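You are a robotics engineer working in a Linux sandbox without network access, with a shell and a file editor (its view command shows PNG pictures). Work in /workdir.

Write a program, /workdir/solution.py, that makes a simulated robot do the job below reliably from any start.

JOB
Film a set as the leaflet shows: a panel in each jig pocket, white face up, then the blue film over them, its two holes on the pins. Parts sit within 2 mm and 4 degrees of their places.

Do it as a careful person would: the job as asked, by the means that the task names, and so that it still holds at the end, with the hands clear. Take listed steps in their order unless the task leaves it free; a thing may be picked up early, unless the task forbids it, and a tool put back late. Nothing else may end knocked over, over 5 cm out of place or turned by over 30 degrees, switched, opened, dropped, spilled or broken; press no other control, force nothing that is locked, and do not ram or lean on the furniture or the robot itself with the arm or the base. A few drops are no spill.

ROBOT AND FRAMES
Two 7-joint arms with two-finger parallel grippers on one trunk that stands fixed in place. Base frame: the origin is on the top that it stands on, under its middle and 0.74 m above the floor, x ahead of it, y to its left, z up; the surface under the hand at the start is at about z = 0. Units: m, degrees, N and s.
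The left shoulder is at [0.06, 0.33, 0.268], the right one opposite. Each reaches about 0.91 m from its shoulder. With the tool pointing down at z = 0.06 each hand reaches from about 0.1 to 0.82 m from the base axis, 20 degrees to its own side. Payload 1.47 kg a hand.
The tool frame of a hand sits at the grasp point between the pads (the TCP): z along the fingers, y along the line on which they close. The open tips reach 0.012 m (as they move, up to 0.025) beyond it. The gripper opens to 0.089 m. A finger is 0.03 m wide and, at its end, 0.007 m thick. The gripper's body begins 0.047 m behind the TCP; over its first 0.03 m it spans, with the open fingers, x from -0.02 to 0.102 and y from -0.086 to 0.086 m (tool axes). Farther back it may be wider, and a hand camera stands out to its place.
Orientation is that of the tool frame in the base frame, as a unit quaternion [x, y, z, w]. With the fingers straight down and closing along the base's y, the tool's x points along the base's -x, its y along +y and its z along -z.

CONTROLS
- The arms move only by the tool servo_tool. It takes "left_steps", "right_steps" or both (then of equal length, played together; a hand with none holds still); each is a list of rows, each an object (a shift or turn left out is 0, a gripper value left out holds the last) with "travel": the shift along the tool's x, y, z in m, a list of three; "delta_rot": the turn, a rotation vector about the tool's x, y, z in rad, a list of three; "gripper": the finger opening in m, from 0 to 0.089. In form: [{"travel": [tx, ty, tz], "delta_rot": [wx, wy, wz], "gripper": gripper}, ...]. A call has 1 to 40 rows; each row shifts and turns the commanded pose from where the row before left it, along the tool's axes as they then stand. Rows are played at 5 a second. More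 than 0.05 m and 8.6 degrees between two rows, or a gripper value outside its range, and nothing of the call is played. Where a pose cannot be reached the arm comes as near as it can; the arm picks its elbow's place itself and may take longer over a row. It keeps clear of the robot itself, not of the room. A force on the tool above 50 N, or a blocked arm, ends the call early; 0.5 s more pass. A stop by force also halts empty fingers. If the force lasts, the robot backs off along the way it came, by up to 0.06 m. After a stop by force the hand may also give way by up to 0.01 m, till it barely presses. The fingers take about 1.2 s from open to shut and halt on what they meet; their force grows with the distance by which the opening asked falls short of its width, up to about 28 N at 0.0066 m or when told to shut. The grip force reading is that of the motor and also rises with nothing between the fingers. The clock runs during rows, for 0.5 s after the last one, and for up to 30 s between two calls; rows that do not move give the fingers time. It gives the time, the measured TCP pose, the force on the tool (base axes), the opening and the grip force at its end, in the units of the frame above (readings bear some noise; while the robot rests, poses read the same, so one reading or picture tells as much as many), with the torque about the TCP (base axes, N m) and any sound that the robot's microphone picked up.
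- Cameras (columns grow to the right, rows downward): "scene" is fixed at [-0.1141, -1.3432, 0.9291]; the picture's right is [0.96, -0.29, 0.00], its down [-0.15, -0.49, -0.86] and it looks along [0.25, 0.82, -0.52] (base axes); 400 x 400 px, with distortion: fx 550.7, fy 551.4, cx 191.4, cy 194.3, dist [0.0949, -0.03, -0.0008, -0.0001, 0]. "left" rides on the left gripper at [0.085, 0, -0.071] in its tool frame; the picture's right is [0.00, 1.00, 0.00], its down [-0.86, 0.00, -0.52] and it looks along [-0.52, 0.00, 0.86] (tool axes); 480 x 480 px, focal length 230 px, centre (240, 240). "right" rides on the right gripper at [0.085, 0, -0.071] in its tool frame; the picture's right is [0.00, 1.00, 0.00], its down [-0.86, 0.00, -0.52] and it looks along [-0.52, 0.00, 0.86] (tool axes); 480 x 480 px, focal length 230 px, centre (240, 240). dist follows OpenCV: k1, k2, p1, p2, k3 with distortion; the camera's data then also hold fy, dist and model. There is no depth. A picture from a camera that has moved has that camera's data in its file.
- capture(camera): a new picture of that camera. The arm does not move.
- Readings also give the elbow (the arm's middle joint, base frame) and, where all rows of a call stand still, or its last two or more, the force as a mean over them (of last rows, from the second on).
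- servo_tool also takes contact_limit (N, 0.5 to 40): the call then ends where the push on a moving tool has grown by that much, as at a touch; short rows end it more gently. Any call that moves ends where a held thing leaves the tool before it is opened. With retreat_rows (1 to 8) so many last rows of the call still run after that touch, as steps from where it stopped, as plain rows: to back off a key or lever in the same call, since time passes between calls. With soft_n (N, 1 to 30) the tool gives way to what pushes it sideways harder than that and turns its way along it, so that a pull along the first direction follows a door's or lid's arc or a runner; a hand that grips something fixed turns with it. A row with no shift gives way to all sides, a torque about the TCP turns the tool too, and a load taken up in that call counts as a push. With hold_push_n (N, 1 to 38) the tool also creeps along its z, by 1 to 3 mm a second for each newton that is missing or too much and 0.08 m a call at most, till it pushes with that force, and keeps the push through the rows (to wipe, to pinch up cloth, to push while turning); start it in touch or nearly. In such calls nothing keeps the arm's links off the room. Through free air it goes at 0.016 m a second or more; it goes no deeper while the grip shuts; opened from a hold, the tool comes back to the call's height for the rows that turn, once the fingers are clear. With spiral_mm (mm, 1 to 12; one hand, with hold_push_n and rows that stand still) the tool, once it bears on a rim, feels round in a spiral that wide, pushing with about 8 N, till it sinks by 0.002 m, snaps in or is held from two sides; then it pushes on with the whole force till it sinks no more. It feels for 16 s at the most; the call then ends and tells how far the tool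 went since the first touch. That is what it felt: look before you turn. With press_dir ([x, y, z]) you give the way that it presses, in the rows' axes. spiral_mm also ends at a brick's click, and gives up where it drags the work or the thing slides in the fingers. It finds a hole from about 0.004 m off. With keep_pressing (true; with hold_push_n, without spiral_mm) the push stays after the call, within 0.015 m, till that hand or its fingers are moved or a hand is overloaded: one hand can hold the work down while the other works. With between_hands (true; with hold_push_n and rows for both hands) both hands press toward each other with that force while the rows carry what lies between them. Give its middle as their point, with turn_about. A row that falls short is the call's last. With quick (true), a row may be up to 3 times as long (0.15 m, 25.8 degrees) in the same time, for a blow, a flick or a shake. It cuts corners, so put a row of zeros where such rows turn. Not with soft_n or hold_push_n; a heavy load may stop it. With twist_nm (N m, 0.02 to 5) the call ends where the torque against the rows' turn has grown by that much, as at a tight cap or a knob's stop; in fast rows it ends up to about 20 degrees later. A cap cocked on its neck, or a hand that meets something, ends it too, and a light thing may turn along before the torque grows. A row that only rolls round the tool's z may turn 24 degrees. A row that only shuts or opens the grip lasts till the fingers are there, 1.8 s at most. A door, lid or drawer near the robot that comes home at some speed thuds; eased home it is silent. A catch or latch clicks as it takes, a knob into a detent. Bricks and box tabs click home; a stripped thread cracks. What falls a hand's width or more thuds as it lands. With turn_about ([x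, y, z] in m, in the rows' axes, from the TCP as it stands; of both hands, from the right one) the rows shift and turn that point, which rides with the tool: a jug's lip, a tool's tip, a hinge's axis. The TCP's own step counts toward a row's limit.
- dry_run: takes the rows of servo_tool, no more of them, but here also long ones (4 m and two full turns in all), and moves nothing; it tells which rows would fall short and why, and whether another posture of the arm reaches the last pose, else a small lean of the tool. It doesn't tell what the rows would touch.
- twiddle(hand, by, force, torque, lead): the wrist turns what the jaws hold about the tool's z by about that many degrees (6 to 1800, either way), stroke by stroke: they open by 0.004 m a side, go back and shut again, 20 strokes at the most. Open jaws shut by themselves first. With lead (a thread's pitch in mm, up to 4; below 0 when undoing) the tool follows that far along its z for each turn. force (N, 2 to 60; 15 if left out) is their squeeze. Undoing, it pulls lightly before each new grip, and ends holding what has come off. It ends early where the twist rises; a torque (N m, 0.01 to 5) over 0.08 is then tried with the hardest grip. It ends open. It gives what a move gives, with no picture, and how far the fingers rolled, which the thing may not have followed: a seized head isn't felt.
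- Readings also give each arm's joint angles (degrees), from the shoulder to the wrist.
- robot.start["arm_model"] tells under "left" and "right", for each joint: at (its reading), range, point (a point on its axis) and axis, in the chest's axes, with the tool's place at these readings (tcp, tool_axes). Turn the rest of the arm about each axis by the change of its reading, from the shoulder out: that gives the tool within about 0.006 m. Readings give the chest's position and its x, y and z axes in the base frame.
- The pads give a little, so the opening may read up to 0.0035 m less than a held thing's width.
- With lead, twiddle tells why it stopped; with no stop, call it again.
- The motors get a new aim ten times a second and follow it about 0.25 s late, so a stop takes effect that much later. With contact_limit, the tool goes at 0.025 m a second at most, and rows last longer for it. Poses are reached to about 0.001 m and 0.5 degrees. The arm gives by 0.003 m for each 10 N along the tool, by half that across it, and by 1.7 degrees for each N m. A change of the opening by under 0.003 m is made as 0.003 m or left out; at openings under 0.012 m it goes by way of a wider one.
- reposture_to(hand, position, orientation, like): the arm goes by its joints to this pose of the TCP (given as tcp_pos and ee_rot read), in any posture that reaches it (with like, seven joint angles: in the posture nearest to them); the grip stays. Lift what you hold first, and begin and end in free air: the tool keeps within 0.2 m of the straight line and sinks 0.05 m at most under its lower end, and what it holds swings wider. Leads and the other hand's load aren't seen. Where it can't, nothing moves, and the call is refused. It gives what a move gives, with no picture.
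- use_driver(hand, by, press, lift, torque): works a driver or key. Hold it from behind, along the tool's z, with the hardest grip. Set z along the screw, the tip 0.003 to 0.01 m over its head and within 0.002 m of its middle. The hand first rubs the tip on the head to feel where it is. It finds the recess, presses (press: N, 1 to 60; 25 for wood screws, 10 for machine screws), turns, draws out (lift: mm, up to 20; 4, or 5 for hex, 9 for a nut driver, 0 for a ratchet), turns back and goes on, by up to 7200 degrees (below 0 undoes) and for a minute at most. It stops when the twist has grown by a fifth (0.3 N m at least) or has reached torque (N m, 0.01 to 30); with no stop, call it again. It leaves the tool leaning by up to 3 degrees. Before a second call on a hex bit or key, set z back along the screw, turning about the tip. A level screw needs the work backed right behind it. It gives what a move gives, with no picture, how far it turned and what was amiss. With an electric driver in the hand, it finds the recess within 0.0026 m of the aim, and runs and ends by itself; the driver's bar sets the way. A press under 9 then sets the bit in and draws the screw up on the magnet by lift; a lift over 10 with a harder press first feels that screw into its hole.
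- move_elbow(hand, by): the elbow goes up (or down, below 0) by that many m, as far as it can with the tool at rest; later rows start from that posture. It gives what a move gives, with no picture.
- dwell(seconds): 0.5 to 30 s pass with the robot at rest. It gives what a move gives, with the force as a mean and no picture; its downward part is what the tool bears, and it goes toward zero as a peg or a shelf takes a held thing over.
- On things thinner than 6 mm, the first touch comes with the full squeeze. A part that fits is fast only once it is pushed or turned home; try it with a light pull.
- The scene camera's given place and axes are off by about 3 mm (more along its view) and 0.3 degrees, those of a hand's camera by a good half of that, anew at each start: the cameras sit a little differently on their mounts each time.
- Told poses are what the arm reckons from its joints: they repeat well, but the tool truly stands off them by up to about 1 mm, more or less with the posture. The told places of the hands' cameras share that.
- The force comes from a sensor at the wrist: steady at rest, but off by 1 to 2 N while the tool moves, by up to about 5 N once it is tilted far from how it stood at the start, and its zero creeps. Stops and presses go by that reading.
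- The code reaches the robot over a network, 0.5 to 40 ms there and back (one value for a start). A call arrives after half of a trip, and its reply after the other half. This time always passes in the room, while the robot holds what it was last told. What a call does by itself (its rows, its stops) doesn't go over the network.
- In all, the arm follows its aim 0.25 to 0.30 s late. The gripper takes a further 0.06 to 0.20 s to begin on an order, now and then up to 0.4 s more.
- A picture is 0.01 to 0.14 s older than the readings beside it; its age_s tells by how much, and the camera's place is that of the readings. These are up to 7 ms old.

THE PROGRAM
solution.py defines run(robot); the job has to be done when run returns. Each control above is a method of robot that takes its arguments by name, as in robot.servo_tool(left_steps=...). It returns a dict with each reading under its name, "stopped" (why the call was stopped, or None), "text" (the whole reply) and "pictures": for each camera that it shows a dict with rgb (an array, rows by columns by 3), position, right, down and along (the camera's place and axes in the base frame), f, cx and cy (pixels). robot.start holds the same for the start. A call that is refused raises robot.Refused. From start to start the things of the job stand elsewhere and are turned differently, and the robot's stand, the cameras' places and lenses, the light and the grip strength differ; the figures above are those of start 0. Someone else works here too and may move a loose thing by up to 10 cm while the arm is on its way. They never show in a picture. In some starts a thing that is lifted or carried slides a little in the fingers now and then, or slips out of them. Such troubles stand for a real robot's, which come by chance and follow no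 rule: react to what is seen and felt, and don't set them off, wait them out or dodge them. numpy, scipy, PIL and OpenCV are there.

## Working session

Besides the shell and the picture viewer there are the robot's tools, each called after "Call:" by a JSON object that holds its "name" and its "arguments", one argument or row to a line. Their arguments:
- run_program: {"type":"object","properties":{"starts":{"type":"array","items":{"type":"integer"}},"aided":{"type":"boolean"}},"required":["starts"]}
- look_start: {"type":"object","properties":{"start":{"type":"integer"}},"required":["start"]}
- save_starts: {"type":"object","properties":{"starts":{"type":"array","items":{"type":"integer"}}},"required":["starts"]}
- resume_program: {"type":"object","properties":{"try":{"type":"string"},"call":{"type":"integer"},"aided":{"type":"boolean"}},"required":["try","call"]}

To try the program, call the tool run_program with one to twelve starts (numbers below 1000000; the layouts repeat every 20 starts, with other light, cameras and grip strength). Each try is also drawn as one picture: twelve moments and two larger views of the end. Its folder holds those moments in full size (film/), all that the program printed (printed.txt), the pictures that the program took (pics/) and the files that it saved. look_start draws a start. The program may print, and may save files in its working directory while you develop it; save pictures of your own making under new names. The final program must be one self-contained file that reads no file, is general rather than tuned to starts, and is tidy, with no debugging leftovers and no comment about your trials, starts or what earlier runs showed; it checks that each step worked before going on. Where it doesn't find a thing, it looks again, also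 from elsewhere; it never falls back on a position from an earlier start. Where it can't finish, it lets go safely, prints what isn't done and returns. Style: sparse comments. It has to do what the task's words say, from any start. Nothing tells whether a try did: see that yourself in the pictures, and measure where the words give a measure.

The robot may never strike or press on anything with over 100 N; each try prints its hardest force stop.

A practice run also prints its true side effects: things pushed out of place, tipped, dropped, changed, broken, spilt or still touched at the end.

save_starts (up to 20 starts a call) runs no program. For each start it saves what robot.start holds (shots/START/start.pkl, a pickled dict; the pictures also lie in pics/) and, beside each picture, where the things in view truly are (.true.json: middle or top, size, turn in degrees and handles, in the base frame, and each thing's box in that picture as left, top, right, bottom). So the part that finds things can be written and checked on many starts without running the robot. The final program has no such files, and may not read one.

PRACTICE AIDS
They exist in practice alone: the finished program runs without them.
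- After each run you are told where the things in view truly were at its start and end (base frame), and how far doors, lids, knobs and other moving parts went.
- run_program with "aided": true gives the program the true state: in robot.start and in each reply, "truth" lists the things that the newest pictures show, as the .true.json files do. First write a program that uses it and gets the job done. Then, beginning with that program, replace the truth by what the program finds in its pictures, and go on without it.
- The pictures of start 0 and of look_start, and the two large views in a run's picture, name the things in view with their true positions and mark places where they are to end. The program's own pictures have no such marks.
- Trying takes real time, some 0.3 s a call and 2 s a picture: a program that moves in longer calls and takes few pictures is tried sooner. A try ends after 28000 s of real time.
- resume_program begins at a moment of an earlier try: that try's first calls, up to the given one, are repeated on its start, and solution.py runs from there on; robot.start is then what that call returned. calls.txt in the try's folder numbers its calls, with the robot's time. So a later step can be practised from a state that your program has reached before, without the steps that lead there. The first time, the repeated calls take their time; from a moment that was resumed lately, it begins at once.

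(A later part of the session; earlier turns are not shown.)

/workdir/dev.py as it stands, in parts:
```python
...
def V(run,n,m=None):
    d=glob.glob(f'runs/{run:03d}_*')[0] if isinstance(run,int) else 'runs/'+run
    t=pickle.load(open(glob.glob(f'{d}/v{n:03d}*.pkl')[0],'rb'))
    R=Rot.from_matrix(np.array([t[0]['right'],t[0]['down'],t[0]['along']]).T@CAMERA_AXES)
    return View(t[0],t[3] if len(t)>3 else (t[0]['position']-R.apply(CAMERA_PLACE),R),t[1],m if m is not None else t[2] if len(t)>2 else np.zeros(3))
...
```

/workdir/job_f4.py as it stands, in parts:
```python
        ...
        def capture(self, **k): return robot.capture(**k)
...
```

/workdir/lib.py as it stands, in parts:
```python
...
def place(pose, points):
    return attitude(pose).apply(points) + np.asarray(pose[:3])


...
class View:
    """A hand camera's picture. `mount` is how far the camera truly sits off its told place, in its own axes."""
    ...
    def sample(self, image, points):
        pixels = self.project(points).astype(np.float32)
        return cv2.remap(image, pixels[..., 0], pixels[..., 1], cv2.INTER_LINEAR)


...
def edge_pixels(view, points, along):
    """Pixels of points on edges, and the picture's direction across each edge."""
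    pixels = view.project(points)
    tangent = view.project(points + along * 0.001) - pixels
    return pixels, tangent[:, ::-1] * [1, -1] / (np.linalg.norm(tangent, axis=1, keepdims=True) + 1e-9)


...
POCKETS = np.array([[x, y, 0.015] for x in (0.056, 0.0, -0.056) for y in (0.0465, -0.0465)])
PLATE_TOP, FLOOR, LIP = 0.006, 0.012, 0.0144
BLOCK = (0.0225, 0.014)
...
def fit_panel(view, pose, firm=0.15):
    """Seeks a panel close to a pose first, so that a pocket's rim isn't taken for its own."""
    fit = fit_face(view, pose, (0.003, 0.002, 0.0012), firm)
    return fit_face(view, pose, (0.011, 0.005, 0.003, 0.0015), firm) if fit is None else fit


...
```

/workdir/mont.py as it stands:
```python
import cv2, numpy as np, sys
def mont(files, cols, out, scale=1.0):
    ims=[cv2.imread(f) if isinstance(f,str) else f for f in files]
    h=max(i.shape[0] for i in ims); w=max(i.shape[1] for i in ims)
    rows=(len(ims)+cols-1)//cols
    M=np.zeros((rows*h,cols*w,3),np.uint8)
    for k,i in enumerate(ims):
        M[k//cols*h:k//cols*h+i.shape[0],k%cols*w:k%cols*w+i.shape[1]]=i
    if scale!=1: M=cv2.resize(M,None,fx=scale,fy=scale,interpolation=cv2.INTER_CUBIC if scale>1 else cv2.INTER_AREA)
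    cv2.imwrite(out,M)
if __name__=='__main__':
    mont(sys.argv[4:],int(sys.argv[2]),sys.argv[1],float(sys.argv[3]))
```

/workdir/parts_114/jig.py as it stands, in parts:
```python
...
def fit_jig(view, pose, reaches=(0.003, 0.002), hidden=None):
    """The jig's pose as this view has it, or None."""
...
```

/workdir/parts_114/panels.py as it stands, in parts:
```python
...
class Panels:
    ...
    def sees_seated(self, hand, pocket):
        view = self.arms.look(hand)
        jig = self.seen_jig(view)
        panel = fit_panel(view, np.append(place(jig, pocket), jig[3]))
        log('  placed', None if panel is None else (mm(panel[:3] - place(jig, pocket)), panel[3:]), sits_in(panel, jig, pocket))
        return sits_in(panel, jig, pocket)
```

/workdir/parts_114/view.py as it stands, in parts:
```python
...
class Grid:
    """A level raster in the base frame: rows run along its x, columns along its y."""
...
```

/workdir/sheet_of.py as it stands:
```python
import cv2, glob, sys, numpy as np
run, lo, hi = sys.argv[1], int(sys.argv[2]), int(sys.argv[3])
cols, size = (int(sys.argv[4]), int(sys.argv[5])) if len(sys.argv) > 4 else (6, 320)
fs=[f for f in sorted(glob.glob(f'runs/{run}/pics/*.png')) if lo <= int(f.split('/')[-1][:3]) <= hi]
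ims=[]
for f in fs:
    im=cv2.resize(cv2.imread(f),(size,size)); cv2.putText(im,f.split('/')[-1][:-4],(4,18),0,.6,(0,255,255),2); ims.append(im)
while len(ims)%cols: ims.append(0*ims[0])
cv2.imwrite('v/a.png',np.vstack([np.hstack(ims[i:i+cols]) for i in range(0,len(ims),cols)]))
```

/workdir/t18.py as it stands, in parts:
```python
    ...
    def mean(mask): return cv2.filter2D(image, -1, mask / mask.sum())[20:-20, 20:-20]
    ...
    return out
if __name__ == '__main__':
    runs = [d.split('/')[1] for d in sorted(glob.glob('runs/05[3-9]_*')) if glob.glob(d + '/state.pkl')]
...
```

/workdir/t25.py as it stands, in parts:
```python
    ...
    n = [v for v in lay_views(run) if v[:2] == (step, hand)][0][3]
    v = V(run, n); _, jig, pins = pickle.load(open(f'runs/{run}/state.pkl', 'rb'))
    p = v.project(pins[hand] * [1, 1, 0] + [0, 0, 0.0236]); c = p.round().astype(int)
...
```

View /workdir/v/a.png

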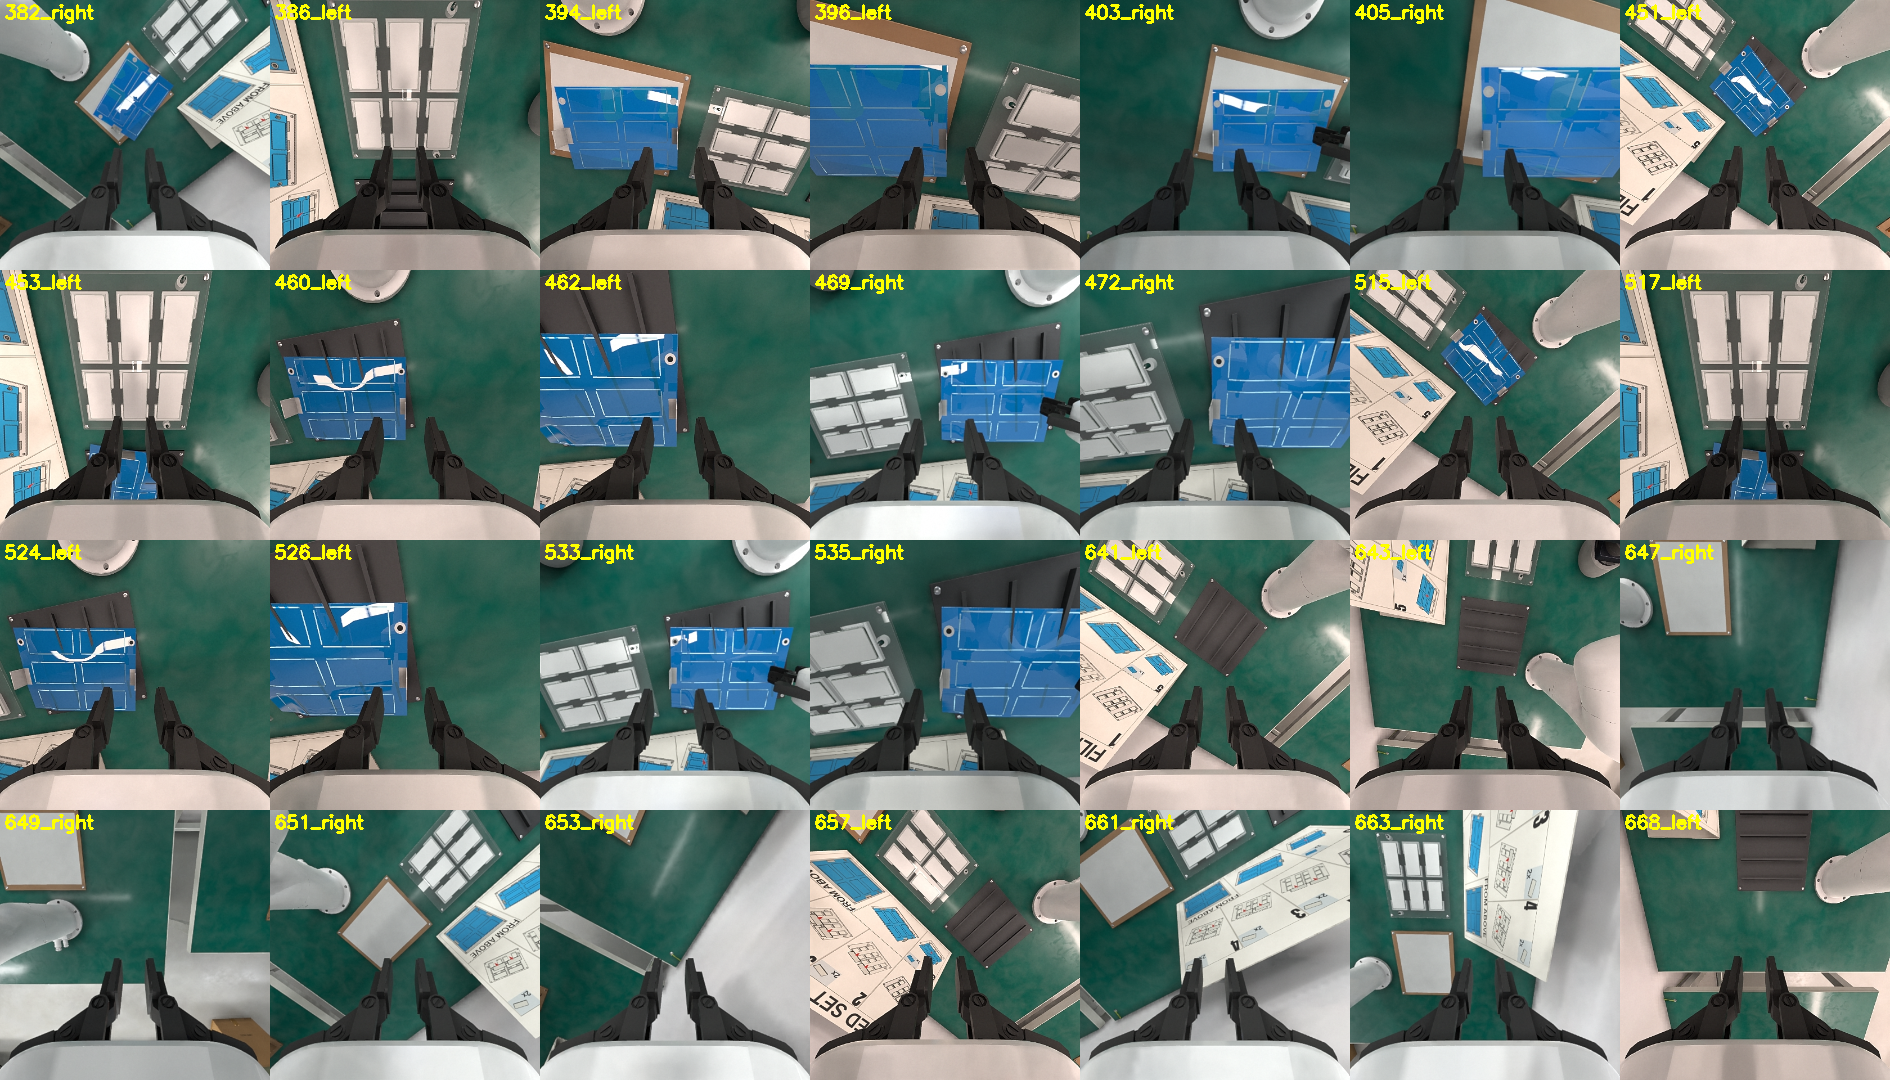

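```bash
cd /workdir && ls runs/116_start154; awk '$1>=478' runs/116_start154/calls.txt | awk '{printf "%s:%s%s ", $1, $2, ($4=="servo_tool"?"":"("$4")")}'; echo; cat parts/rec.py build.sh
```

```text
calls.txt
film
film.png
pics
printed.txt
solution.py
478:723.6 479:724.4 480:725.7 481:730.3 482:731.9 483:731.9(capture) 484:733.1 485:733.1(capture) 486:734.0 487:736.8 488:737.5 489:739.3 490:740.1 491:740.9 492:741.6 493:742.4 494:743.2 495:744.0 496:744.8 497:746.4 498:747.8 499:749.3 500:752.7 501:754.2(move_elbow) 502:755.0 503:755.8 504:756.5 505:757.3 506:758.1 507:758.9 508:759.6 509:760.4 510:761.2 511:762.0 512:762.7 513:763.5 514:764.3 515:765.1 516:765.9 517:766.6 518:767.4 519:768.2 520:769.0 521:769.7 522:770.5 523:771.3 524:772.1 525:772.8 526:773.6 527:774.4 528:775.2 529:776.0 530:776.7 531:777.5 532:778.3 533:779.0 534:779.8 535:780.6 536:781.4 537:782.2 538:782.9 539:783.7 540:784.5 541:785.3 542:786.0 543:786.8 544:787.6 545:788.4 546:789.1 547:789.9 548:790.7 549:791.5 550:792.2 551:793.0 552:793.8 553:794.6 554:795.4 555:796.1 556:796.9 557:797.7 558:798.5 559:799.2 560:800.0 561:800.8 562:801.6 563:802.4 564:803.1 565:803.9 566:804.7 567:805.5 568:806.2 569:807.0 570:807.8 571:808.6 572:809.3 573:810.1 574:810.9 575:811.7 576:812.5 577:813.2 578:814.0 579:814.8 580:815.6 581:816.3 582:817.7 583:819.1 584:823.7 585:824.9(reposture_to) 586:825.9(move_elbow) 587:828.5 588:828.5(capture) 589:831.0 590:831.0(capture) 591:832.9 592:833.7(move_elbow) 593:835.7 594:835.8(capture) 595:839.0 596:839.1(capture) 597:843.5 598:843.6(capture) 599:846.5 600:846.5(capture) 601:849.1 602:850.3(move_elbow) 603:853.9 604:853.9(capture) 605:857.5 606:858.4(move_elbow) 607:861.8 608:861.8(capture) 609:864.3 610:864.3(capture) 611:868.2 612:869.1(move_elbow) 613:871.0 614:871.1(capture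) 615:873.2 616:874.0(move_elbow) 


import pickle, sys
_count = [0]
def _rec(self, hand):
    reply = self.robot.capture(camera=hand)
    pic = reply['pictures'][hand]
    f = sys._getframe(1)
    if f.f_code.co_name == 'look_down': f = f.f_back
    name = f'v{_count[0]:03d}_{hand}_{f.f_code.co_name}'
    _count[0] += 1
    pickle.dump((pic, self.opening(hand), self.mount[hand].copy(), self.pose(hand)), open(name + '.pkl', 'wb'))
    log('  [view]', name, 't=%.0f' % self.state['clock'])
    return View(pic, self.pose(hand), self.opening(hand), self.mount[hand])
Arms.look = _rec
_play = Arms.play
def _p(self, paths, **options):
    ok = _play(self, paths, **options)
    for hand, path in paths.items():
        err = np.linalg.norm(self.pose(hand)[0] - path[-1][0]); rerr = np.degrees((self.pose(hand)[1].inv() * path[-1][1]).magnitude())
        if (not ok and 'contact_limit' not in options) or (ok and (err > 0.004 or rerr > 2)):
            both('  [short]', hand, mm(path[-1][0]), round(err * 1000, 1), round(rerr, 1), (self.state['stopped'] or ' '.join(l[l.find('('):] for l in self.state['text'].split('\n') if 'out of reach' in l))[:90], self.state[hand + '_joint angles'])
    if not ok and 'contact_limit' in options and 'changed by as much' not in (self.state['stopped'] or ''): both('  [stop]', self.state['stopped'])
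    return ok
Arms.play = _p
np.set_printoptions(suppress=True, precision=2, linewidth=200)
def mm(p): return None if p is None else np.array(p) * ([1000, 1000, 1000, 1, 1, 1][:len(p)])
_log = open('log.txt', 'w')
def log(*a): print(*a, file=_log, flush=True)
VIEWS = False
_n = [0]
def both(*a):
    _n[0] += 1; log(*a)
    if _n[0] <= 4: print(*a)
cat parts/{view,jig,film,motion,rec,panels,sheet,setup}.py $1 > solution.py; cat parts/{view,jig,film,motion}.py > lib.py; python -c "import solution"
```

```bash
cd /workdir && cat > solution.py <<'EOF'
def run(robot):
    s = robot.start
    print(s['text'][:900])
    for cam in ('scene', 'right'):
        robot.capture(camera=cam)
EOF
```

```text
(no output)
```

Call:
{"name": "resume_program", "arguments": {
  "try": "116_start154",
  "call": 560
}}

```text
start 154: the program ran to its end; ended at 800 s after 2 calls; force stops 0; side effects: fs film is still touched; picture: runs/117_start154/film.png
truly, at the start (base frame, m): framed light panel middle [0.319, 0.295, 0.014], turned -86.0 degrees; framed light panel middle [0.317, 0.199, 0.014], turned -90.0 degrees; framed light panel middle [0.253, 0.297, 0.014], turned -91.0 degrees; framed light panel middle [0.255, 0.199, 0.014], turned -86.0 degrees; framed light panel middle [0.19, 0.298, 0.014], turned -90.0 degrees; framed light panel middle [0.185, 0.196, 0.014], turned -91.0 degrees; blue tabbed film middle [0.409, -0.361, 0.016], turned -7.0 degrees; filming leaflet middle [0.487, 0.015, 0.133], turned -91.0 degrees
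truly, at the end (base frame, m): framed light panel middle [0.194, -0.066, 0.014], turned -90.0 degrees; framed light panel middle [0.305, 0.027, 0.014], turned -90.0 degrees; framed light panel middle [0.25, -0.066, 0.014], turned -90.0 degrees; framed light panel middle [0.306, -0.066, 0.014], turned -90.0 degrees; framed light panel middle [0.194, 0.027, 0.014], turned -90.0 degrees; framed light panel middle [0.25, 0.026, 0.014], turned -90.0 degrees; blue tabbed film middle [0.264, 0.249, 0.092], turned -98.0 degrees; filming leaflet middle [0.487, 0.015, 0.133], turned -91.0 degrees
clock: 800.0
left_tcp_pos: [0.2199, 0.5297, 0.3302]
left_ee_rot: [0.709, -0.705, 0.001, -0.001]
left_force: [0.8, 0.1, 0.0]
left_ft_torque: [-0.02, 0.12, 0.0]
left_gripper_width: 0.0221
left_gripper_force: 0.1
left_joint angles: [-39.6, -44.7, -7.6, 136.7, -5.3, 87.6, -134.6]
left_elbow: [-0.075, 0.2281, 0.5131]
right_tcp_pos: [0.25, 0.1877, 0.1825]
right_ee_rot: [0.089, 0.996, 0.0, 0.0]
right_force: [-0.4, 0.0, -0.7]
right_ft_torque: [0.03, -0.05, 0.0]
right_gripper_width: 0.0007
right_gripper_force: 23.5
right_joint angles: [-57.5, -33.8, 115.1, 100.2, 33.0, 67.6, -121.7]
right_elbow: [0.0021, -0.151, 0.499]
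right hand out of reach, approached as far as the arm can: row 1 (row 1: the arm would meet the other arm; short by 0.012 m and 0.0 degrees)
right joints allow a turn about the tool's z of: [0.0, -60.0]
chest position: [-0.0001, 0.0001, 0.268]
chest axes: [[1.0, 0.0, 0.0], [0.0, 1.
```

```bash
cd /workdir && cp final_e.py solution.py && ls runs | tail -3 && ls runs/116_start150/pics/*.png | sed 's#.*/##; s/.png//' | head -50 | tr '\n' ' ' && python sheet_of.py 116_start150 20 135 7 270
```

```text
116_start158
116_start159
117_start154
000_left 000_right 000_scene 009_left 014_right 017_right 019_right 022_right 025_right 032_left 034_left 038_left 042_left 044_left 049_left 056_left 062_left 067_left 069_left 079_left 081_left 083_left 087_left 094_left 096_left 100_left 105_left 107_left 109_left 111_left 115_left 117_left 124_left 129_left 134_left 137_left 139_left 143_left 150_left 152_left 156_left 158_left 161_left 163_left 166_left 175_left 177_left 181_left 183_left 187_left 
```

View /workdir/v/a.png

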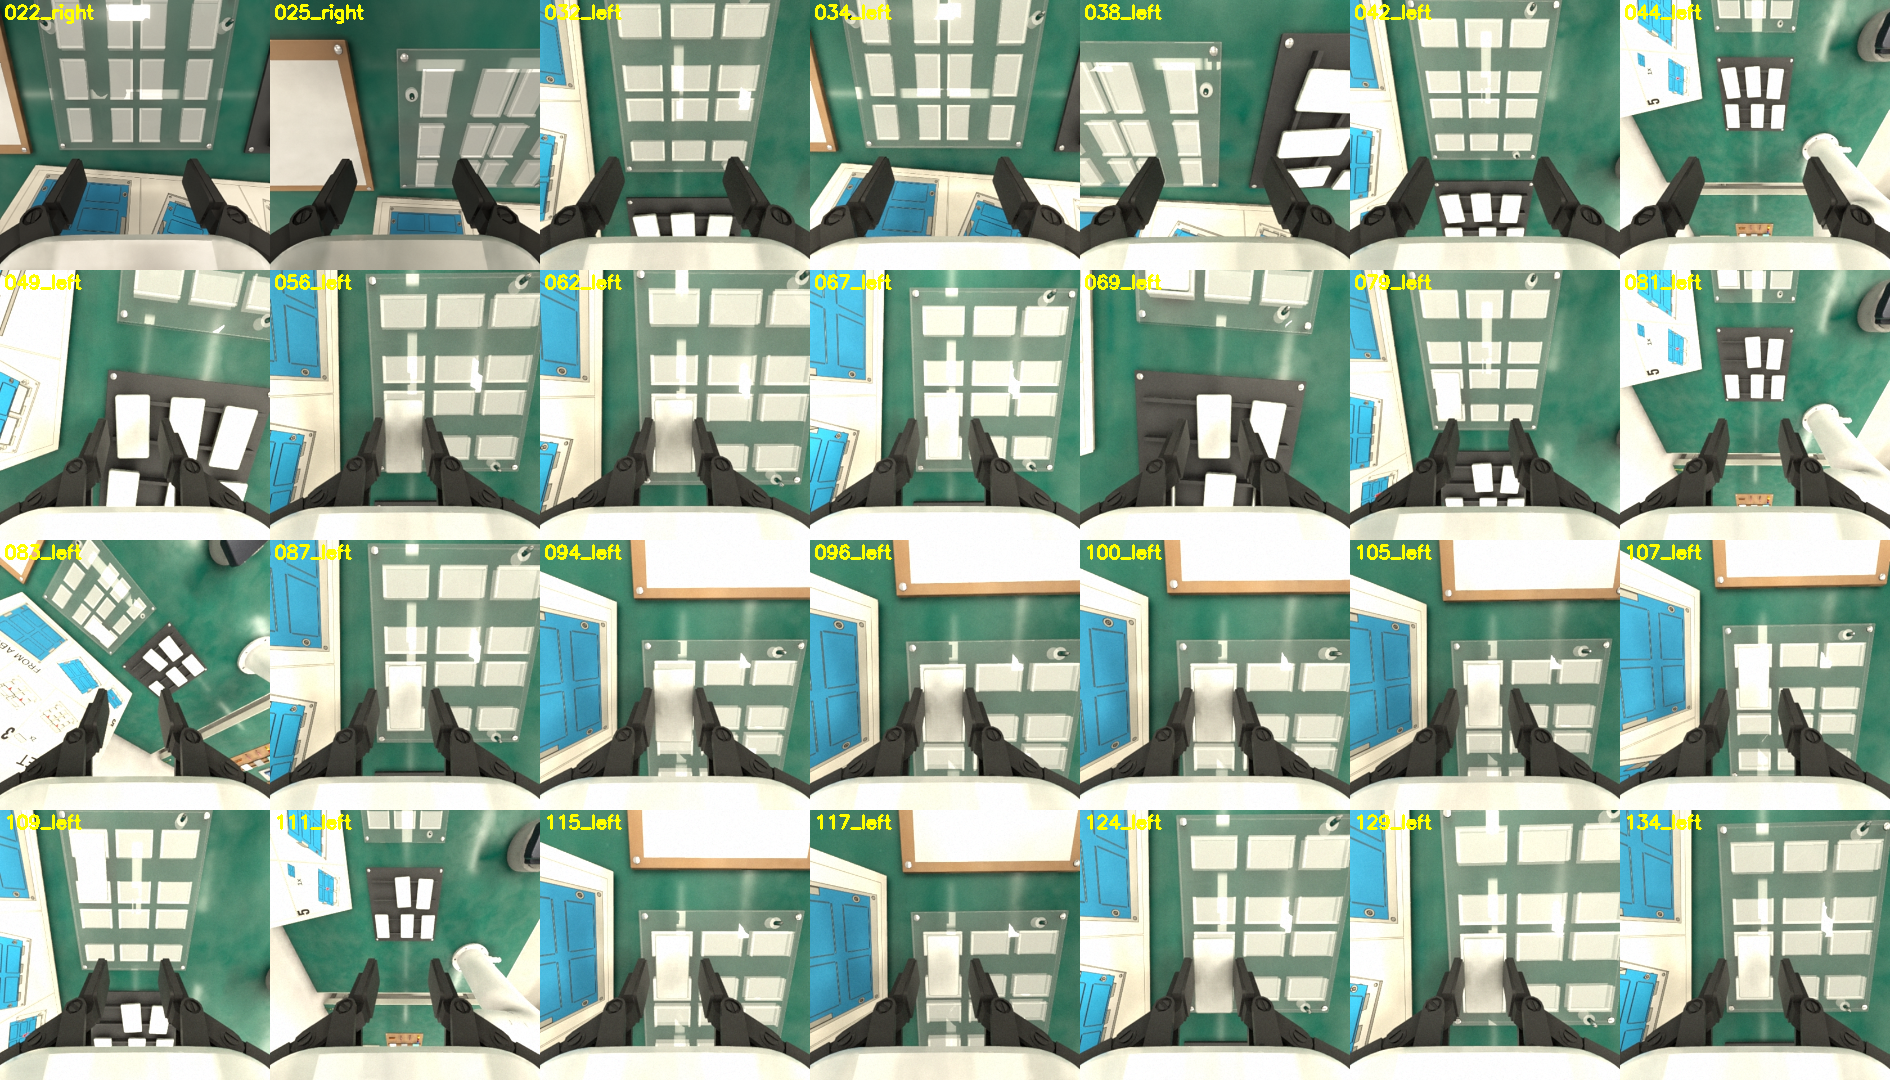

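```bash
cd /workdir && cat dev.py | head -30; bash build.sh; cat > t31.py <<'EOF'
import glob, pickle, re, numpy as np, os
from lib import *
rows=[]
seen=set()
for d in sorted(glob.glob('runs/*_start*'), reverse=True):
    st=d.split('start')[1]
    if st in seen or not os.path.exists(d+'/state.pkl') or int(d[5:8])<60: continue
    mount,jig,pins=pickle.load(open(d+'/state.pkl','rb'))
    b={}
    for hand in ('left','right'):
        vals=[]
        for f in glob.glob(d+f'/v*_{hand}_calibrate.pkl'):
            pic,op,m,pose=pickle.load(open(f,'rb'))
            v=View(pic,pose,op,mount[hand])
            middles=[POCKETS+[0,s*2*BLOCK[1],FLOOR-POCKETS[0,2]] for s in (-1,1)]
            vals.append(np.median(v.sample(v.grey,place(jig,np.concatenate(middles))[None])))
        b[hand]=max(vals) if vals else 0
    log=open(d+'/log.txt').read()
    pl=re.findall(r'placed .* (True|False)',log)
    if not pl: continue
    seen.add(st)
    rows.append((b['left'],b['right'],d[5:],pl.count('True'),pl.count('False'),log.count('no fit in hand')))
rows.sort(reverse=True)
print(len(rows))
for r in rows[:22]: print(r)
a=np.array([r[:2] for r in rows]).ravel(); print(np.percentile(a,[5,25,50,75,90,95,99]))
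print('rest false',sum(r[4] for r in rows[22:]),'true',sum(r[3] for r in rows[22:]))
EOF
python t31.py
```

```text
import pickle,cv2,glob,numpy as np,json
from mont import mont
def L(run,n):
    return pickle.load(open(f'runs/{run}/{n}.pkl','rb'))[0]
def proj(pic,P):
    d=np.asarray(P,float)-pic['position']
    z=d@pic['along']
    return np.stack([pic['cx']+pic['f']*(d@pic['right'])/z,pic['cy']+pic['f']*(d@pic['down'])/z],-1)
def ortho(pic,x0,x1,y0,y1,z,res,grid=0.01):
    xs=np.arange(x1,x0,-res); ys=np.arange(y1,y0,-res)
    X,Y=np.meshgrid(xs,ys,indexing='ij')
    uv=proj(pic,np.stack([X,Y,np.full_like(X,z)],-1)).astype(np.float32)
    im=cv2.remap(np.ascontiguousarray(pic['rgb'][:,:,::-1]),uv[...,0]-.5,uv[...,1]-.5,cv2.INTER_CUBIC)
    if grid:
        for x in np.arange(np.ceil(x0/grid)*grid,x1,grid):
            r=int(round((x1-x)/res)); cv2.line(im,(0,r),(12,r),(0,255,255),1); cv2.putText(im,f'{x*1000:.0f}',(14,r+4),0,.35,(0,255,255))
            for y in np.arange(np.ceil(y0/grid)*grid,y1,grid):
                c=int(round((y1-y)/res)); im[max(r-1,0):r+1,max(c-1,0):c+1]=(0,0,255)
        for y in np.arange(np.ceil(y0/grid)*grid,y1,grid):
            c=int(round((y1-y)/res)); cv2.line(im,(c,0),(c,12),(0,255,255),1); cv2.putText(im,f'{y*1000:.0f}',(c-10,24),0,.35,(0,255,255))
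    return im
from lib import *
np.set_printoptions(suppress=True, precision=2, linewidth=200)
def V(run,n,m=None):
    d=glob.glob(f'runs/{run:03d}_*')[0] if isinstance(run,int) else 'runs/'+run
    t=pickle.load(open(glob.glob(f'{d}/v{n:03d}*.pkl')[0],'rb'))
    R=Rot.from_matrix(np.array([t[0]['right'],t[0]['down'],t[0]['along']]).T@CAMERA_AXES)
    return View(t[0],t[3] if len(t)>3 else (t[0]['position']-R.apply(CAMERA_PLACE),R),t[1],m if m is not None else t[2] if len(t)>2 else np.zeros(3))
def mm(p): return None if p is None else np.array(p) * ([1000, 1000, 1000, 1,1,1][:len(p)])
JIG={0:(.35,-.17),1:(.35,-.02),2:(.35,-.07),3:(.35,-.17),4:(.35,.13),5:(.35,-.17),6:(.35,-.02),7:(.35,.13),8:(.3,-.22),9:(.3,-.07),10:(.3,-.12),11:(.35,.03),12:(.35,-.17),13:(.35,.03),14:(.25,-.02),15:(.35,-.07),16:(.35,.03),17:(.3,-.12),18:(.35,-.17),19:(.25,-.07)}
28
(np.float32(254.90625), np.float32(196.5), '114_start139', 7, 10, 4)
(np.float32(219.33691), np.float32(239.01855), '070_start91', 5, 0, 0)
(np.float32(200.29688), np.float32(179.94531), '060_start65', 10, 0, 0)
(np.float32(194.10938), np.float32(193.79541), '104_start99', 6, 0, 0)
(np.float32(187.31885), np.float32(151.09277), '104_start77', 6, 0, 0)
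(np.float32(183.90234), np.float32(172.5), '062_start72', 9, 0, 0)
(np.float32(183.88916), np.float32(164.60254), '061_start50', 6, 0, 0)
(np.float32(180.04102), np.float32(169.92676), '062_start83', 6, 0, 0)
(np.float32(172.17383), np.float32(172.48438), '060_start62', 6, 2, 0)
(np.float32(170.79688), np.float32(149.88574), '063_start78', 6, 0, 0)
(np.float32(169.9336), np.float32(142.01123), '062_start79', 6, 0, 0)
(np.float32(168.36914), np.float32(155.07959), '060_start66', 6, 0, 0)
(np.float32(166.34082), np.float32(155.48145), '104_start70', 6, 0, 0)
(np.float32(163.32715), np.float32(170.48438), '104_start71', 6, 0, 0)
(np.float32(163.17432), np.float32(157.15674), '061_start64', 6, 0, 0)
(np.float32(162.73193), np.float32(148.32812), '104_start61', 6, 0, 0)
(np.float32(160.08008), np.float32(206.78076), '104_start76', 6, 0, 0)
(np.float32(159.53613), np.float32(164.26562), '062_start75', 7, 0, 0)
(np.float32(159.37207), np.float32(158.1211), '062_start82', 6, 0, 0)
(np.float32(158.61768), np.float32(173.76416), '104_start74', 6, 0, 0)
(np.float32(151.7378), np.float32(164.27686), '062_start81', 6, 0, 0)
(np.float32(145.7539), np.float32(131.65137), '104_start63', 6, 0, 0)
[130.81274414 149.78295898 162.953125   172.81604004 195.3046875
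 209.9197998  246.16801758]
rest false 2 true 36
```

Call:
{"name": "run_program", "arguments": {
  "starts": [150]
}}

```text
start 150: the program ran to its end; ended at 705 s after 503 calls; force stops 0; side effects: none; picture: runs/118_start150/film.png
truly, at the start (base frame, m): framed light panel middle [0.369, 0.201, 0.014], turned -90.0 degrees; framed light panel middle [0.364, 0.105, 0.014], turned -83.0 degrees; framed light panel middle [0.292, 0.2, 0.014], turned -90.0 degrees; framed light panel middle [0.305, 0.102, 0.014], turned -86.0 degrees; framed light panel middle [0.228, 0.203, 0.014], turned -89.0 degrees; framed light panel middle [0.246, 0.106, 0.014], turned -92.0 degrees; blue tabbed film middle [0.03, -0.561, 0.013], turned -135.0 degrees; filming leaflet middle [0.533, -0.071, 0.133], turned -95.0 degrees
truly, at the end (base frame, m): framed light panel middle [0.369, 0.201, 0.014], turned -90.0 degrees; framed light panel middle [0.356, -0.073, 0.014], turned -90.0 degrees; framed light panel middle [0.292, 0.2, 0.014], turned -90.0 degrees; framed light panel middle [0.3, -0.167, 0.014], turned -90.0 degrees; framed light panel middle [0.228, 0.203, 0.014], turned -89.0 degrees; framed light panel middle [0.3, -0.073, 0.014], turned -90.0 degrees; blue tabbed film middle [0.03, -0.561, 0.013], turned -135.0 degrees
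Not done: the panels are not all seated and the film is not on the pins (5 of the pockets could not be filled).
```

```bash
cd /workdir && cp final_e.py solution.py; python t31.py | head -4; grep -E "placed|touch|seated \[" runs/118_start150/log.txt | sed 's/np\.//g; s/array//g; s/True_/T/g; s/False_/F/g' | cut -c1-150 | head -36; grep -E "sees_seated|survey" runs/118_start150/log.txt | head -24 | awk '{printf "%s ", $2}'
```

```text
29
(np.float32(254.90625), np.float32(196.5), '114_start139', 7, 10, 4)
(np.float32(219.33691), np.float32(239.01855), '070_start91', 5, 0, 0)
(np.float32(211.46875), np.float32(173.54492), '118_start150', 10, 14, 0)
seated [False, False, False, False, False, False] [([369., 200.,  15.,   0.]), ([365., 104.,  15.,   6.]), ([305., 101.,  15.,   4.]), ([293., 199.,  
  touch [ 0.12 -0.31  2.16]
  placed (([-0.16, -2.5 ,  8.67]), ([-0.41,  0.38, -4.01])) False
  placed None False
seated [False, False, False, False, False, False] [([356., -75.,  15.,   0.]), ([369., 200.,  15.,   0.]), ([305., 101.,  15.,   4.]), ([293., 200.,  
  touch [-0.02 -0.41  3.67]
  placed None False
  placed (([-0.66, -0.48,  5.87]), ([-0.3 , -0.02, -4.6 ])) False
seated [False, F, False, False, False, False] [([ 352., -164.,   30.,   -0.]), ([369., 200.,  15.,   0.]), ([305., 101.,  15.,   4.]), ([293., 200.,  
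  touch [ 0.61 -0.26  1.38]
  placed (([ 0.17, -0.74,  4.21]), ([-0.16, -1.38, -2.61])) False
  placed (([0.34, 0.05, 5.04]), ([-0.25,  1.18, -4.8 ])) False
seated [F, F, False, False, False, False] [([369., 200.,  15.,   0.]), ([304., 102.,  15.,   4.]), ([293., 200.,  15.,  -1.]), ([246., 107.,  15.,  -2
seated [F, F, False, False, False, False] [([370., 200.,  15.,   0.]), ([305., 102.,  15.,   4.]), ([293., 200.,  15.,   0.]), ([247., 106.,  15.,  -3
  touch [-0.26 -0.12 -0.04]
  placed (([-0.48,  0.31,  1.89]), ([-0.15,  0.8 ,  0.96])) True
seated [F, T, False, False, False, False] [([369., 200.,  15.,   0.]), ([305., 101.,  15.,   3.]), ([293., 199.,  15.,   0.]), ([247., 106.,  15.,  -3
seated [F, False, False, False, False, False] [([ 355., -167.,   15.,    0.]), ([369., 200.,  15.,   0.]), ([300., 101.,  15.,   4.]), ([293., 200.,  
seated [F, False, False, False, False, False] [([ 355., -167.,   15.,    0.]), ([370., 200.,  15.,   0.]), ([300., 101.,  15.,   4.]), ([294., 199.,  
  touch [0.14 0.   0.32]
  placed (([ 0.08, -0.44, -1.28]), ([-0.12,  0.17, -1.33])) False
  placed (([ 0.07, -0.31,  0.29]), ([-0.01,  0.08,  0.87])) True
seated [T, False, False, False, False, False] [([370., 200.,  15.,   0.]), ([300., 101.,  15.,   4.]), ([294., 199.,  15.,  -1.]), ([247., 106.,  15.,
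  touch [-0.02  0.06 -0.3 ]
  placed None False
  placed (([-0.36, -0.35,  0.07]), ([-0.05,  0.19,  0.23])) True
  touch [ 0.24 -0.64  1.17]
  placed (([ 0.23, -0.36,  0.52]), ([ 0.23,  2.53, -0.28])) False
  placed (([ 0.16, -0.02,  5.06]), ([-0.05,  1.19,  3.9 ])) False
seated [F, False, F, False, False, False] [([354., -80.,  22.,  -0.]), ([ 355., -167.,   15.,    0.]), ([300., -75.,  15.,   0.]), ([370., 200.,  15.,
  touch [-0.12  0.43  3.13]
  placed (([ 0.05, -1.34,  6.26]), ([-0.53,  0.05, -3.59])) False
  placed None False
seated [F, False, F, False, False, False] [([ 353., -164.,   30.,   -0.]), ([ 300., -166.,   15.,    0.]), ([370., 200.,  15.,   0.]), ([294., 199.,  
seated [F, False, F, False, False, False] [([ 352., -164.,   30.,   -0.]), ([ 301., -166.,   15.,    0.]), ([370., 200.,  15.,   0.]), ([294., 200.,  
  touch [ 0.63 -0.16  0.77]
v010_left_survey v011_left_survey v015_left_sees_seated v016_left_sees_seated v017_left_survey v018_left_survey v022_left_sees_seated v023_left_sees_seated v024_left_survey v025_left_survey v030_left_sees_seated v031_left_sees_seated v032_left_survey v033_left_survey v034_left_survey v037_left_survey v038_left_survey v039_left_survey v043_left_sees_seated v044_left_survey v045_left_survey v047_left_survey v048_left_survey v050_left_survey 
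```

```bash
cd /workdir && cat > t32.py <<'EOF'
from dev import *
import sys
def crop(run,n,k):
    v=V(run,n); d=glob.glob(f'runs/{run:03d}_*')[0] if isinstance(run,int) else 'runs/'+run
    jig=pickle.load(open(d+'/state.pkl','rb'))[1]
    f=fit_jig(v,jig); jig=jig if f is None else f
    p=np.append(place(jig,POCKETS[k]),jig[3])
    g=Grid(p,(0.027,0.047),0.0002)
    im=np.stack([v.sample(v.rgb[:,:,c].astype(np.float32),g.points) for c in (2,1,0)],-1)
    im=np.clip((im-130)*2,0,255).astype(np.uint8)
    cv2.putText(im,f'{run} {n}',(4,14),0,.5,(0,0,255),1)
    return im
if __name__=='__main__':
    ims=[crop(118,15,0),crop(118,16,0),crop(118,17,0),crop(118,22,1),crop(118,23,1),crop(118,24,1),crop(118,43,1),crop(118,44,1)]
    ims+=[crop('070_start91',int(f.split('/v')[1][:3]),k) for k,f in enumerate(sorted(glob.glob('runs/070_start91/v*sees_seated.pkl'))[:2])]
    ims+=[crop('104_start77',int(f.split('/v')[1][:3]),k) for k,f in enumerate(sorted(glob.glob('runs/104_start77/v*sees_seated.pkl'))[:2])]
    cv2.imwrite('v/a.png',np.vstack([np.hstack(ims[i:i+4]) for i in range(0,12,4)]))
EOF
python t32.py
```

```text
(no output)
```

View /workdir/v/a.png

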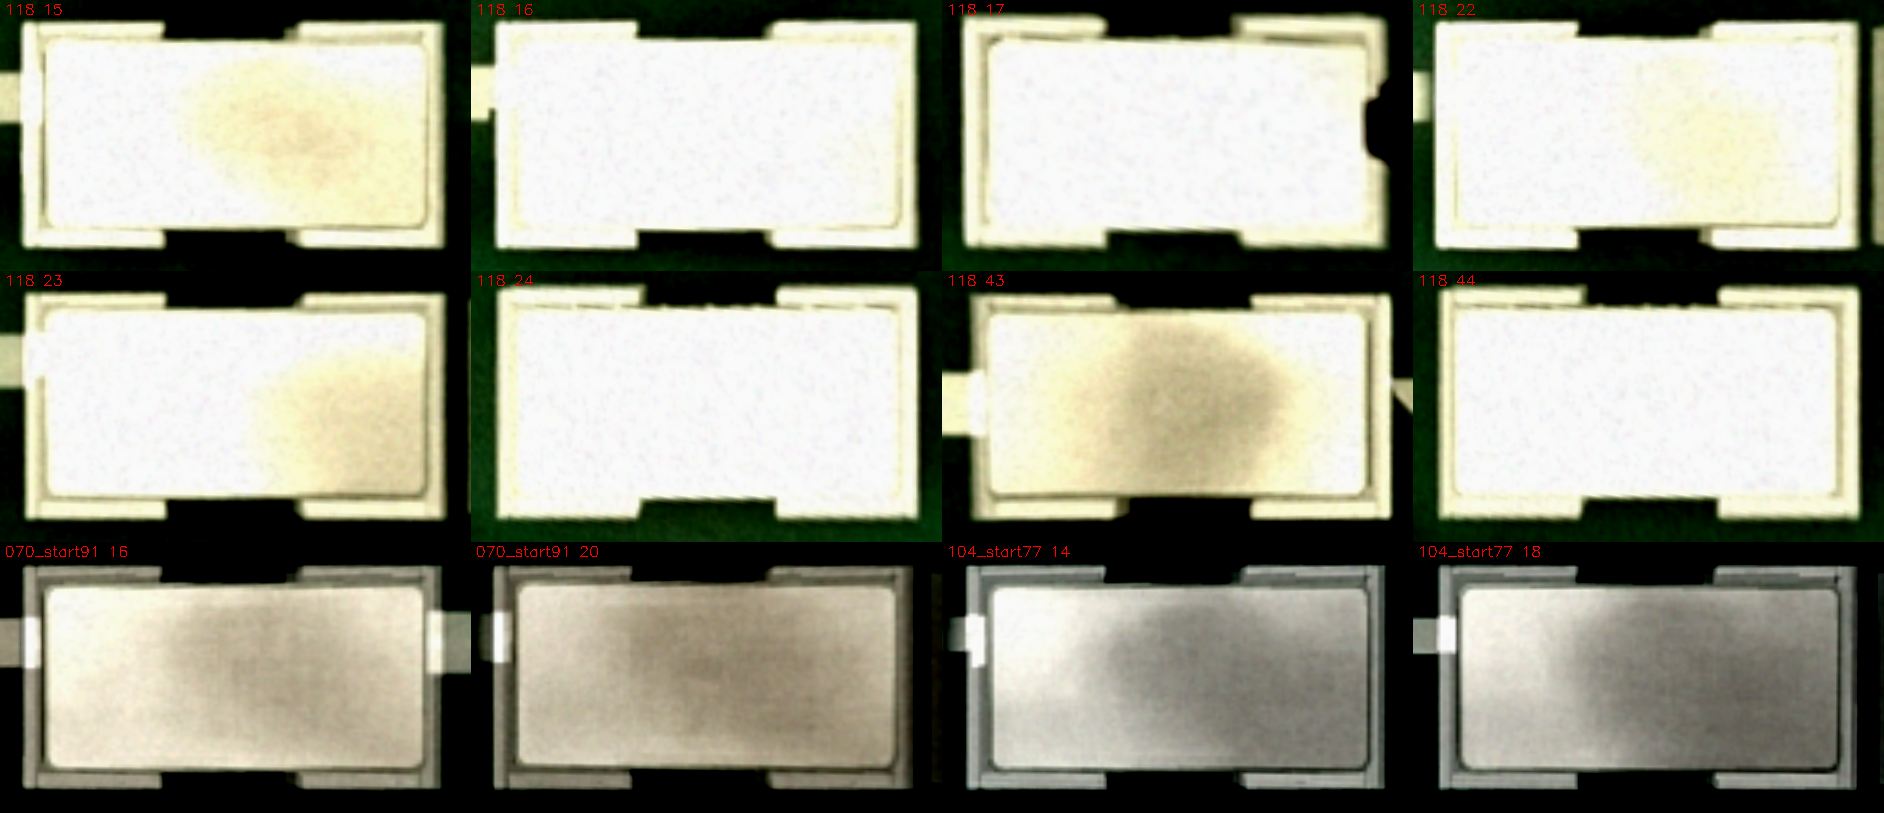

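```bash
cd /workdir && cat > t33.py <<'EOF'
from dev import *
import lib, sys, os
def make(lo,hi,top):
    def face_edges(view, points, normals, along, reach):
        step, lag = np.linalg.norm(points.mean(axis=0) - view.pos) / view.f / 3, 8
        offsets = np.arange(-reach - lag * step, reach, step)
        lines = points[:, None] + normals[:, None] * offsets[None, :, None]
        profile = np.mean([view.sample(view.grey, lines + k * 3 * step * along[:, None]) for k in range(-3, 4)], axis=0) + 1
        margin = profile[:, lag:] / profile[:, :-lag] - np.interp(profile[:, :-lag], (lo,hi), (0.91, top))
        first, rows = (margin < 0).argmax(axis=1), np.arange(len(points))
        before, after = margin[rows, first - 1], margin[rows, first]
        found = points + normals * (offsets[lag + first] + step * after / np.maximum(before - after, 1e-6))[:, None]
        return first > 0, *edge_pixels(view, found, along)
    return face_edges
def cases(run, kind):
    jig=pickle.load(open(f'runs/{run}/state.pkl','rb'))[1]
    for f in sorted(glob.glob(f'runs/{run}/v*{kind}.pkl')):
        n=int(f.split('/v')[1][:3]); v=V(run,n)
        j=fit_jig(v,jig); j=jig if j is None or np.linalg.norm(j[:2]-jig[:2])>0.003 else j
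        k=np.argmin([np.linalg.norm(place(j,p)[:2]-v.tcp[:2]) for p in POCKETS])
        yield n,v,j,k
def err(v,j,k):
    p=fit_panel(v,np.append(place(j,POCKETS[k]),j[3]))
    if p is None: return None
    return np.array([*(p[:3]-place(j,POCKETS[k]))*1000, p[3]-j[3], *p[4:]])
def ok(e,s=1): return e is not None and (np.abs(e[[0,1,3,4,5]])<s*np.array([1.2,1.3,1.2,2,1.3])).all()
if __name__=='__main__':
    variants=[(232,246,0.91),(232,246,0.96),(232,246,0.975),(215,246,0.975),(215,246,0.985)]
    for run in ('118_start150','114_start139','070_start91','060_start65','104_start99'):
        cs=list(cases(run,'sees_seated'))
        print(run,len(cs), 'plateau', np.percentile(cs[0][1].grey[cs[0][1].grey>235],50) if (cs[0][1].grey>235).any() else None)
        for var in variants:
            lib.face_edges=make(*var)
            es=[err(*c[1:]) for c in cs]
            a=np.array([e for e in es if e is not None])
            print('  ',var,''.join('-' if e is None else 'T' if ok(e) else 'f' for e in es), 'rms',np.sqrt((a**2).mean(0)).round(2))
EOF
python t33.py
```

```text
118_start150 24 plateau 252.0
   (232, 246, 0.91) f--fffTfT-Tfff-TTTTTf-TT rms [0.34 0.86 3.61 0.16 1.04 2.41]
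   (232, 246, 0.96) ffffffTTTffTfTfTTTTTTfTT rms [0.34 0.74 2.72 0.19 1.53 2.25]
   (232, 246, 0.975) ffffffTTfffTfTffTTTTffff rms [0.34 1.01 3.87 0.26 2.27 2.86]
   (215, 246, 0.975) ff-fffTTTffTfTffTTTTffTf rms [0.34 0.8  3.52 0.23 1.92 2.86]
   (215, 246, 0.985) ff-ffffTfffTfTffTTTTTfff rms [0.34 0.92 3.55 0.33 2.53 2.78]
114_start139 17 plateau 252.0
   (232, 246, 0.91) TTTTT--ffffTffffT rms [0.28 0.79 2.75 0.19 0.96 1.62]
   (232, 246, 0.96) TTTTT--TfTTTTffTT rms [0.28 0.43 1.42 0.19 0.59 0.92]
   (232, 246, 0.975) TTTTT--TTTTTTfTTT rms [0.28 0.41 1.31 0.19 0.51 0.84]
   (215, 246, 0.975) TTTTT--TTTTTTffTT rms [0.28 0.44 1.41 0.19 0.58 0.93]
   (215, 246, 0.985) TTTTT--TTTTTTfTfT rms [0.28 0.44 1.34 0.19 0.58 0.86]
070_start91 5 plateau 245.0
   (232, 246, 0.91) TTTTT rms [0.34 0.08 0.19 0.16 0.45 0.24]
   (232, 246, 0.96) TTTTT rms [0.34 0.38 0.84 0.17 0.56 0.59]
   (232, 246, 0.975) TTfTT rms [0.34 0.53 1.26 0.18 0.61 0.78]
   (215, 246, 0.975) TTfTT rms [0.34 0.6  1.47 0.16 0.75 0.83]
   (215, 246, 0.985) fTfTT rms [0.34 0.84 2.16 0.17 0.83 1.1 ]
060_start65 10 plateau 249.0
   (232, 246, 0.91) TTTTTTTTTT rms [0.28 0.45 1.18 0.14 0.47 0.5 ]
   (232, 246, 0.96) fTTTTTTTTT rms [0.28 0.58 1.06 0.15 0.45 0.72]
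   (232, 246, 0.975) fTTTTTTTfT rms [0.28 0.77 1.64 0.16 0.43 1.03]
   (215, 246, 0.975) fTTTTTTTfT rms [0.28 0.83 1.86 0.17 0.48 1.18]
   (215, 246, 0.985) ffffTTTTff rms [0.28 1.01 2.43 0.19 0.5  1.49]
104_start99 6 plateau 253.0
   (232, 246, 0.91) TTTTTT rms [0.24 0.29 0.41 0.28 0.73 0.27]
   (232, 246, 0.96) TTTTTT rms [0.24 0.37 0.62 0.28 0.7  0.24]
   (232, 246, 0.975) TTTTTT rms [0.24 0.4  0.71 0.28 0.69 0.25]
   (215, 246, 0.975) TTTTTT rms [0.24 0.49 0.97 0.29 0.71 0.36]
   (215, 246, 0.985) TTTTTT rms [0.23 0.54 1.09 0.29 0.72 0.39]
```

```bash
cd /workdir && grep -E "^panel|held|touch|down " runs/118_start150/log.txt | sed 's/  */ /g; s/jig.*//' | cut -c1-130 | head -34; echo; grep -E "^panel|held|touch|down " runs/104_start77/log.txt | sed 's/  */ /g; s/jig.*//' | cut -c1-130 | head -9
```

```text
panel [364.59 104.36 15. 6.34] -> [364.49 103.25 18. 6.69 -0.19 -1.74]
 down [ 0.14 -0.08 -0.62] [-0.1 -0.3 0.6]
 held [ -8.16 0.11 21.38 -89.81 0.37 -160.73] off [-0.49 -0.82] [-0.41 -0.73 -0.52] 
 held [ -7.66 0.12 21.1 -89.76 0.64 -160.55] off [ 0.1 -0.19] [-0.49 0.14 -0.01] 
 touch [ 0.12 -0.31 2.16]
panel [356.24 -74.84 15. 0. ] -> [356.09 -73.77 15.8 -0.4 -0.32 -0.36]
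 down [-0.39 0.13 -0.91] [-0.1 -0.1 0.9]
 held [ -5.83 -0.14 19.29 -90.11 0.43 -159.93] off [-0.77 -1.53] [ 0.21 -0.12 -0.06] 
 held [ -5.71 0.03 18.64 -90.2 0.33 -160.1 ] off [ 0.42 -0.25] [-0.4 -0.04 -0.14] 
 touch [-0.02 -0.41 3.67]
panel [ 352.33 -164.22 30.02 -0.21 0.07 -0.21] -> [ 355.29 -169.13 22.59 -0.19 -0.29 -3.85]
panel [ 355.29 -169.13 22.59 -0.19 -0.29 -3.85] -> [ 355.73 -167.36 16.27 -0.1 -0.72 -0.98]
 down [ 0.27 0.12 -0.89] [ 0.1 -0.4 0.5]
 held [ -6.98 -0.62 20.73 -90.08 0.33 -159.9 ] off [-0.67 -1.67] [-0.05 -0.33 0.23] 
 held [ -6.17 -0.23 20.17 -89.98 0.34 -160.15] off [-0.09 0.01] [-0.12 -0.03 -0.36] 
 touch [ 0.61 -0.26 1.38]
panel [355.15 -75.19 15. 0. ] -> [356.57 -76.14 23.11 -0.25 -0.11 -3.98]
panel [356.57 -76.14 23.11 -0.25 -0.11 -3.98] -> [356.58 -75.55 21.88 -0.09 -0.56 -3.06]
 down [0.33 0.16 0.14] [-0.2 -0.1 0.6]
panel [355.15 -74.19 15. 0. ] -> [355.64 -72.94 14.91 -0.34 3.56 -1.11]
 down [-0.27 0.67 -0.29] [ 0.2 -0.7 -0.1]
 held [ -8.08 0.02 21.23 88.52 3.18 159.88] off [-0.3 -0.74] [-0.1 -3.42 -0.06] 
 held [ -8.04 -0.22 20.93 88.45 2.87 160.26] off [-0.32 -0.24] [-0.09 0.08 0.26] 
 touch [-0.26 -0.12 -0.04]
panel [304.98 101.31 15. 3.47] -> [304.43 98.95 21.56 3.63 0.76 -3.67]
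 down [ 0.19 0.12 -0.72] [ 0. -0.4 0.4]
panel [ 355.19 -166.56 15. 0. ] -> [ 355.34 -169.5 21.28 0.01 0.07 -3.32]
 down [-0.36 0.02 0.45] [ 0. -0.5 0.2]
panel [ 355.31 -166.68 15. 0. ] -> [ 355.25 -166.88 14.72 -0.13 1.13 -1.33]
 down [ 0.45 -0.19 -0.34] [ 0. -0.7 -0.3]
 held [ -6.93 -0.15 20.94 90.68 -1.08 158.64] off [ 1.36 -1.77] [-0.35 1.26 -1.49] 
 held [ -6.99 -0.24 20.82 90.66 -1.1 159.05] off [ 0.03 -0.26] [-0.27 0.12 0.25] 
 touch [0.14 0. 0.32]
panel [300.04 100.69 15. 3.88] -> [298.93 101.46 15.43 4.08 -0.03 -0.66]

panel [372.87 99.93 15. 2.66] -> [372.53 99.98 15.27 2.72 -0.42 0.18]
 down [ 0.28 -0.31 -0.49] [ 0. -0.5 0.3]
 held [ -8.8 0.07 23.83 -89.91 0.23 -156.15] off [0.93 0.13] [ 0.06 -0.65 3.73] 
 held [ -8.75 0.22 24.11 -89.98 0.22 -156.25] off [0.13 0.55] [ 0.05 -0.13 0.16] 
 touch [0.15 0.18 0.16]
panel [300.66 96.18 15. 0. ] -> [300.1 96.54 15.04 -0.98 -0.82 0.2 ]
 down [0.49 0.33 0.44] [-0.2 0. 0.1]
 held [ -8.09 0.33 23.93 -89.75 0.59 -154.39] off [ 1.13 -0.91] [-0.31 -0.94 5.99] 
 held [ -8.16 0.26 24.05 -89.58 0.87 -154.21] off [-0.06 0.18] [-0.04 -0.06 0.39] 
```

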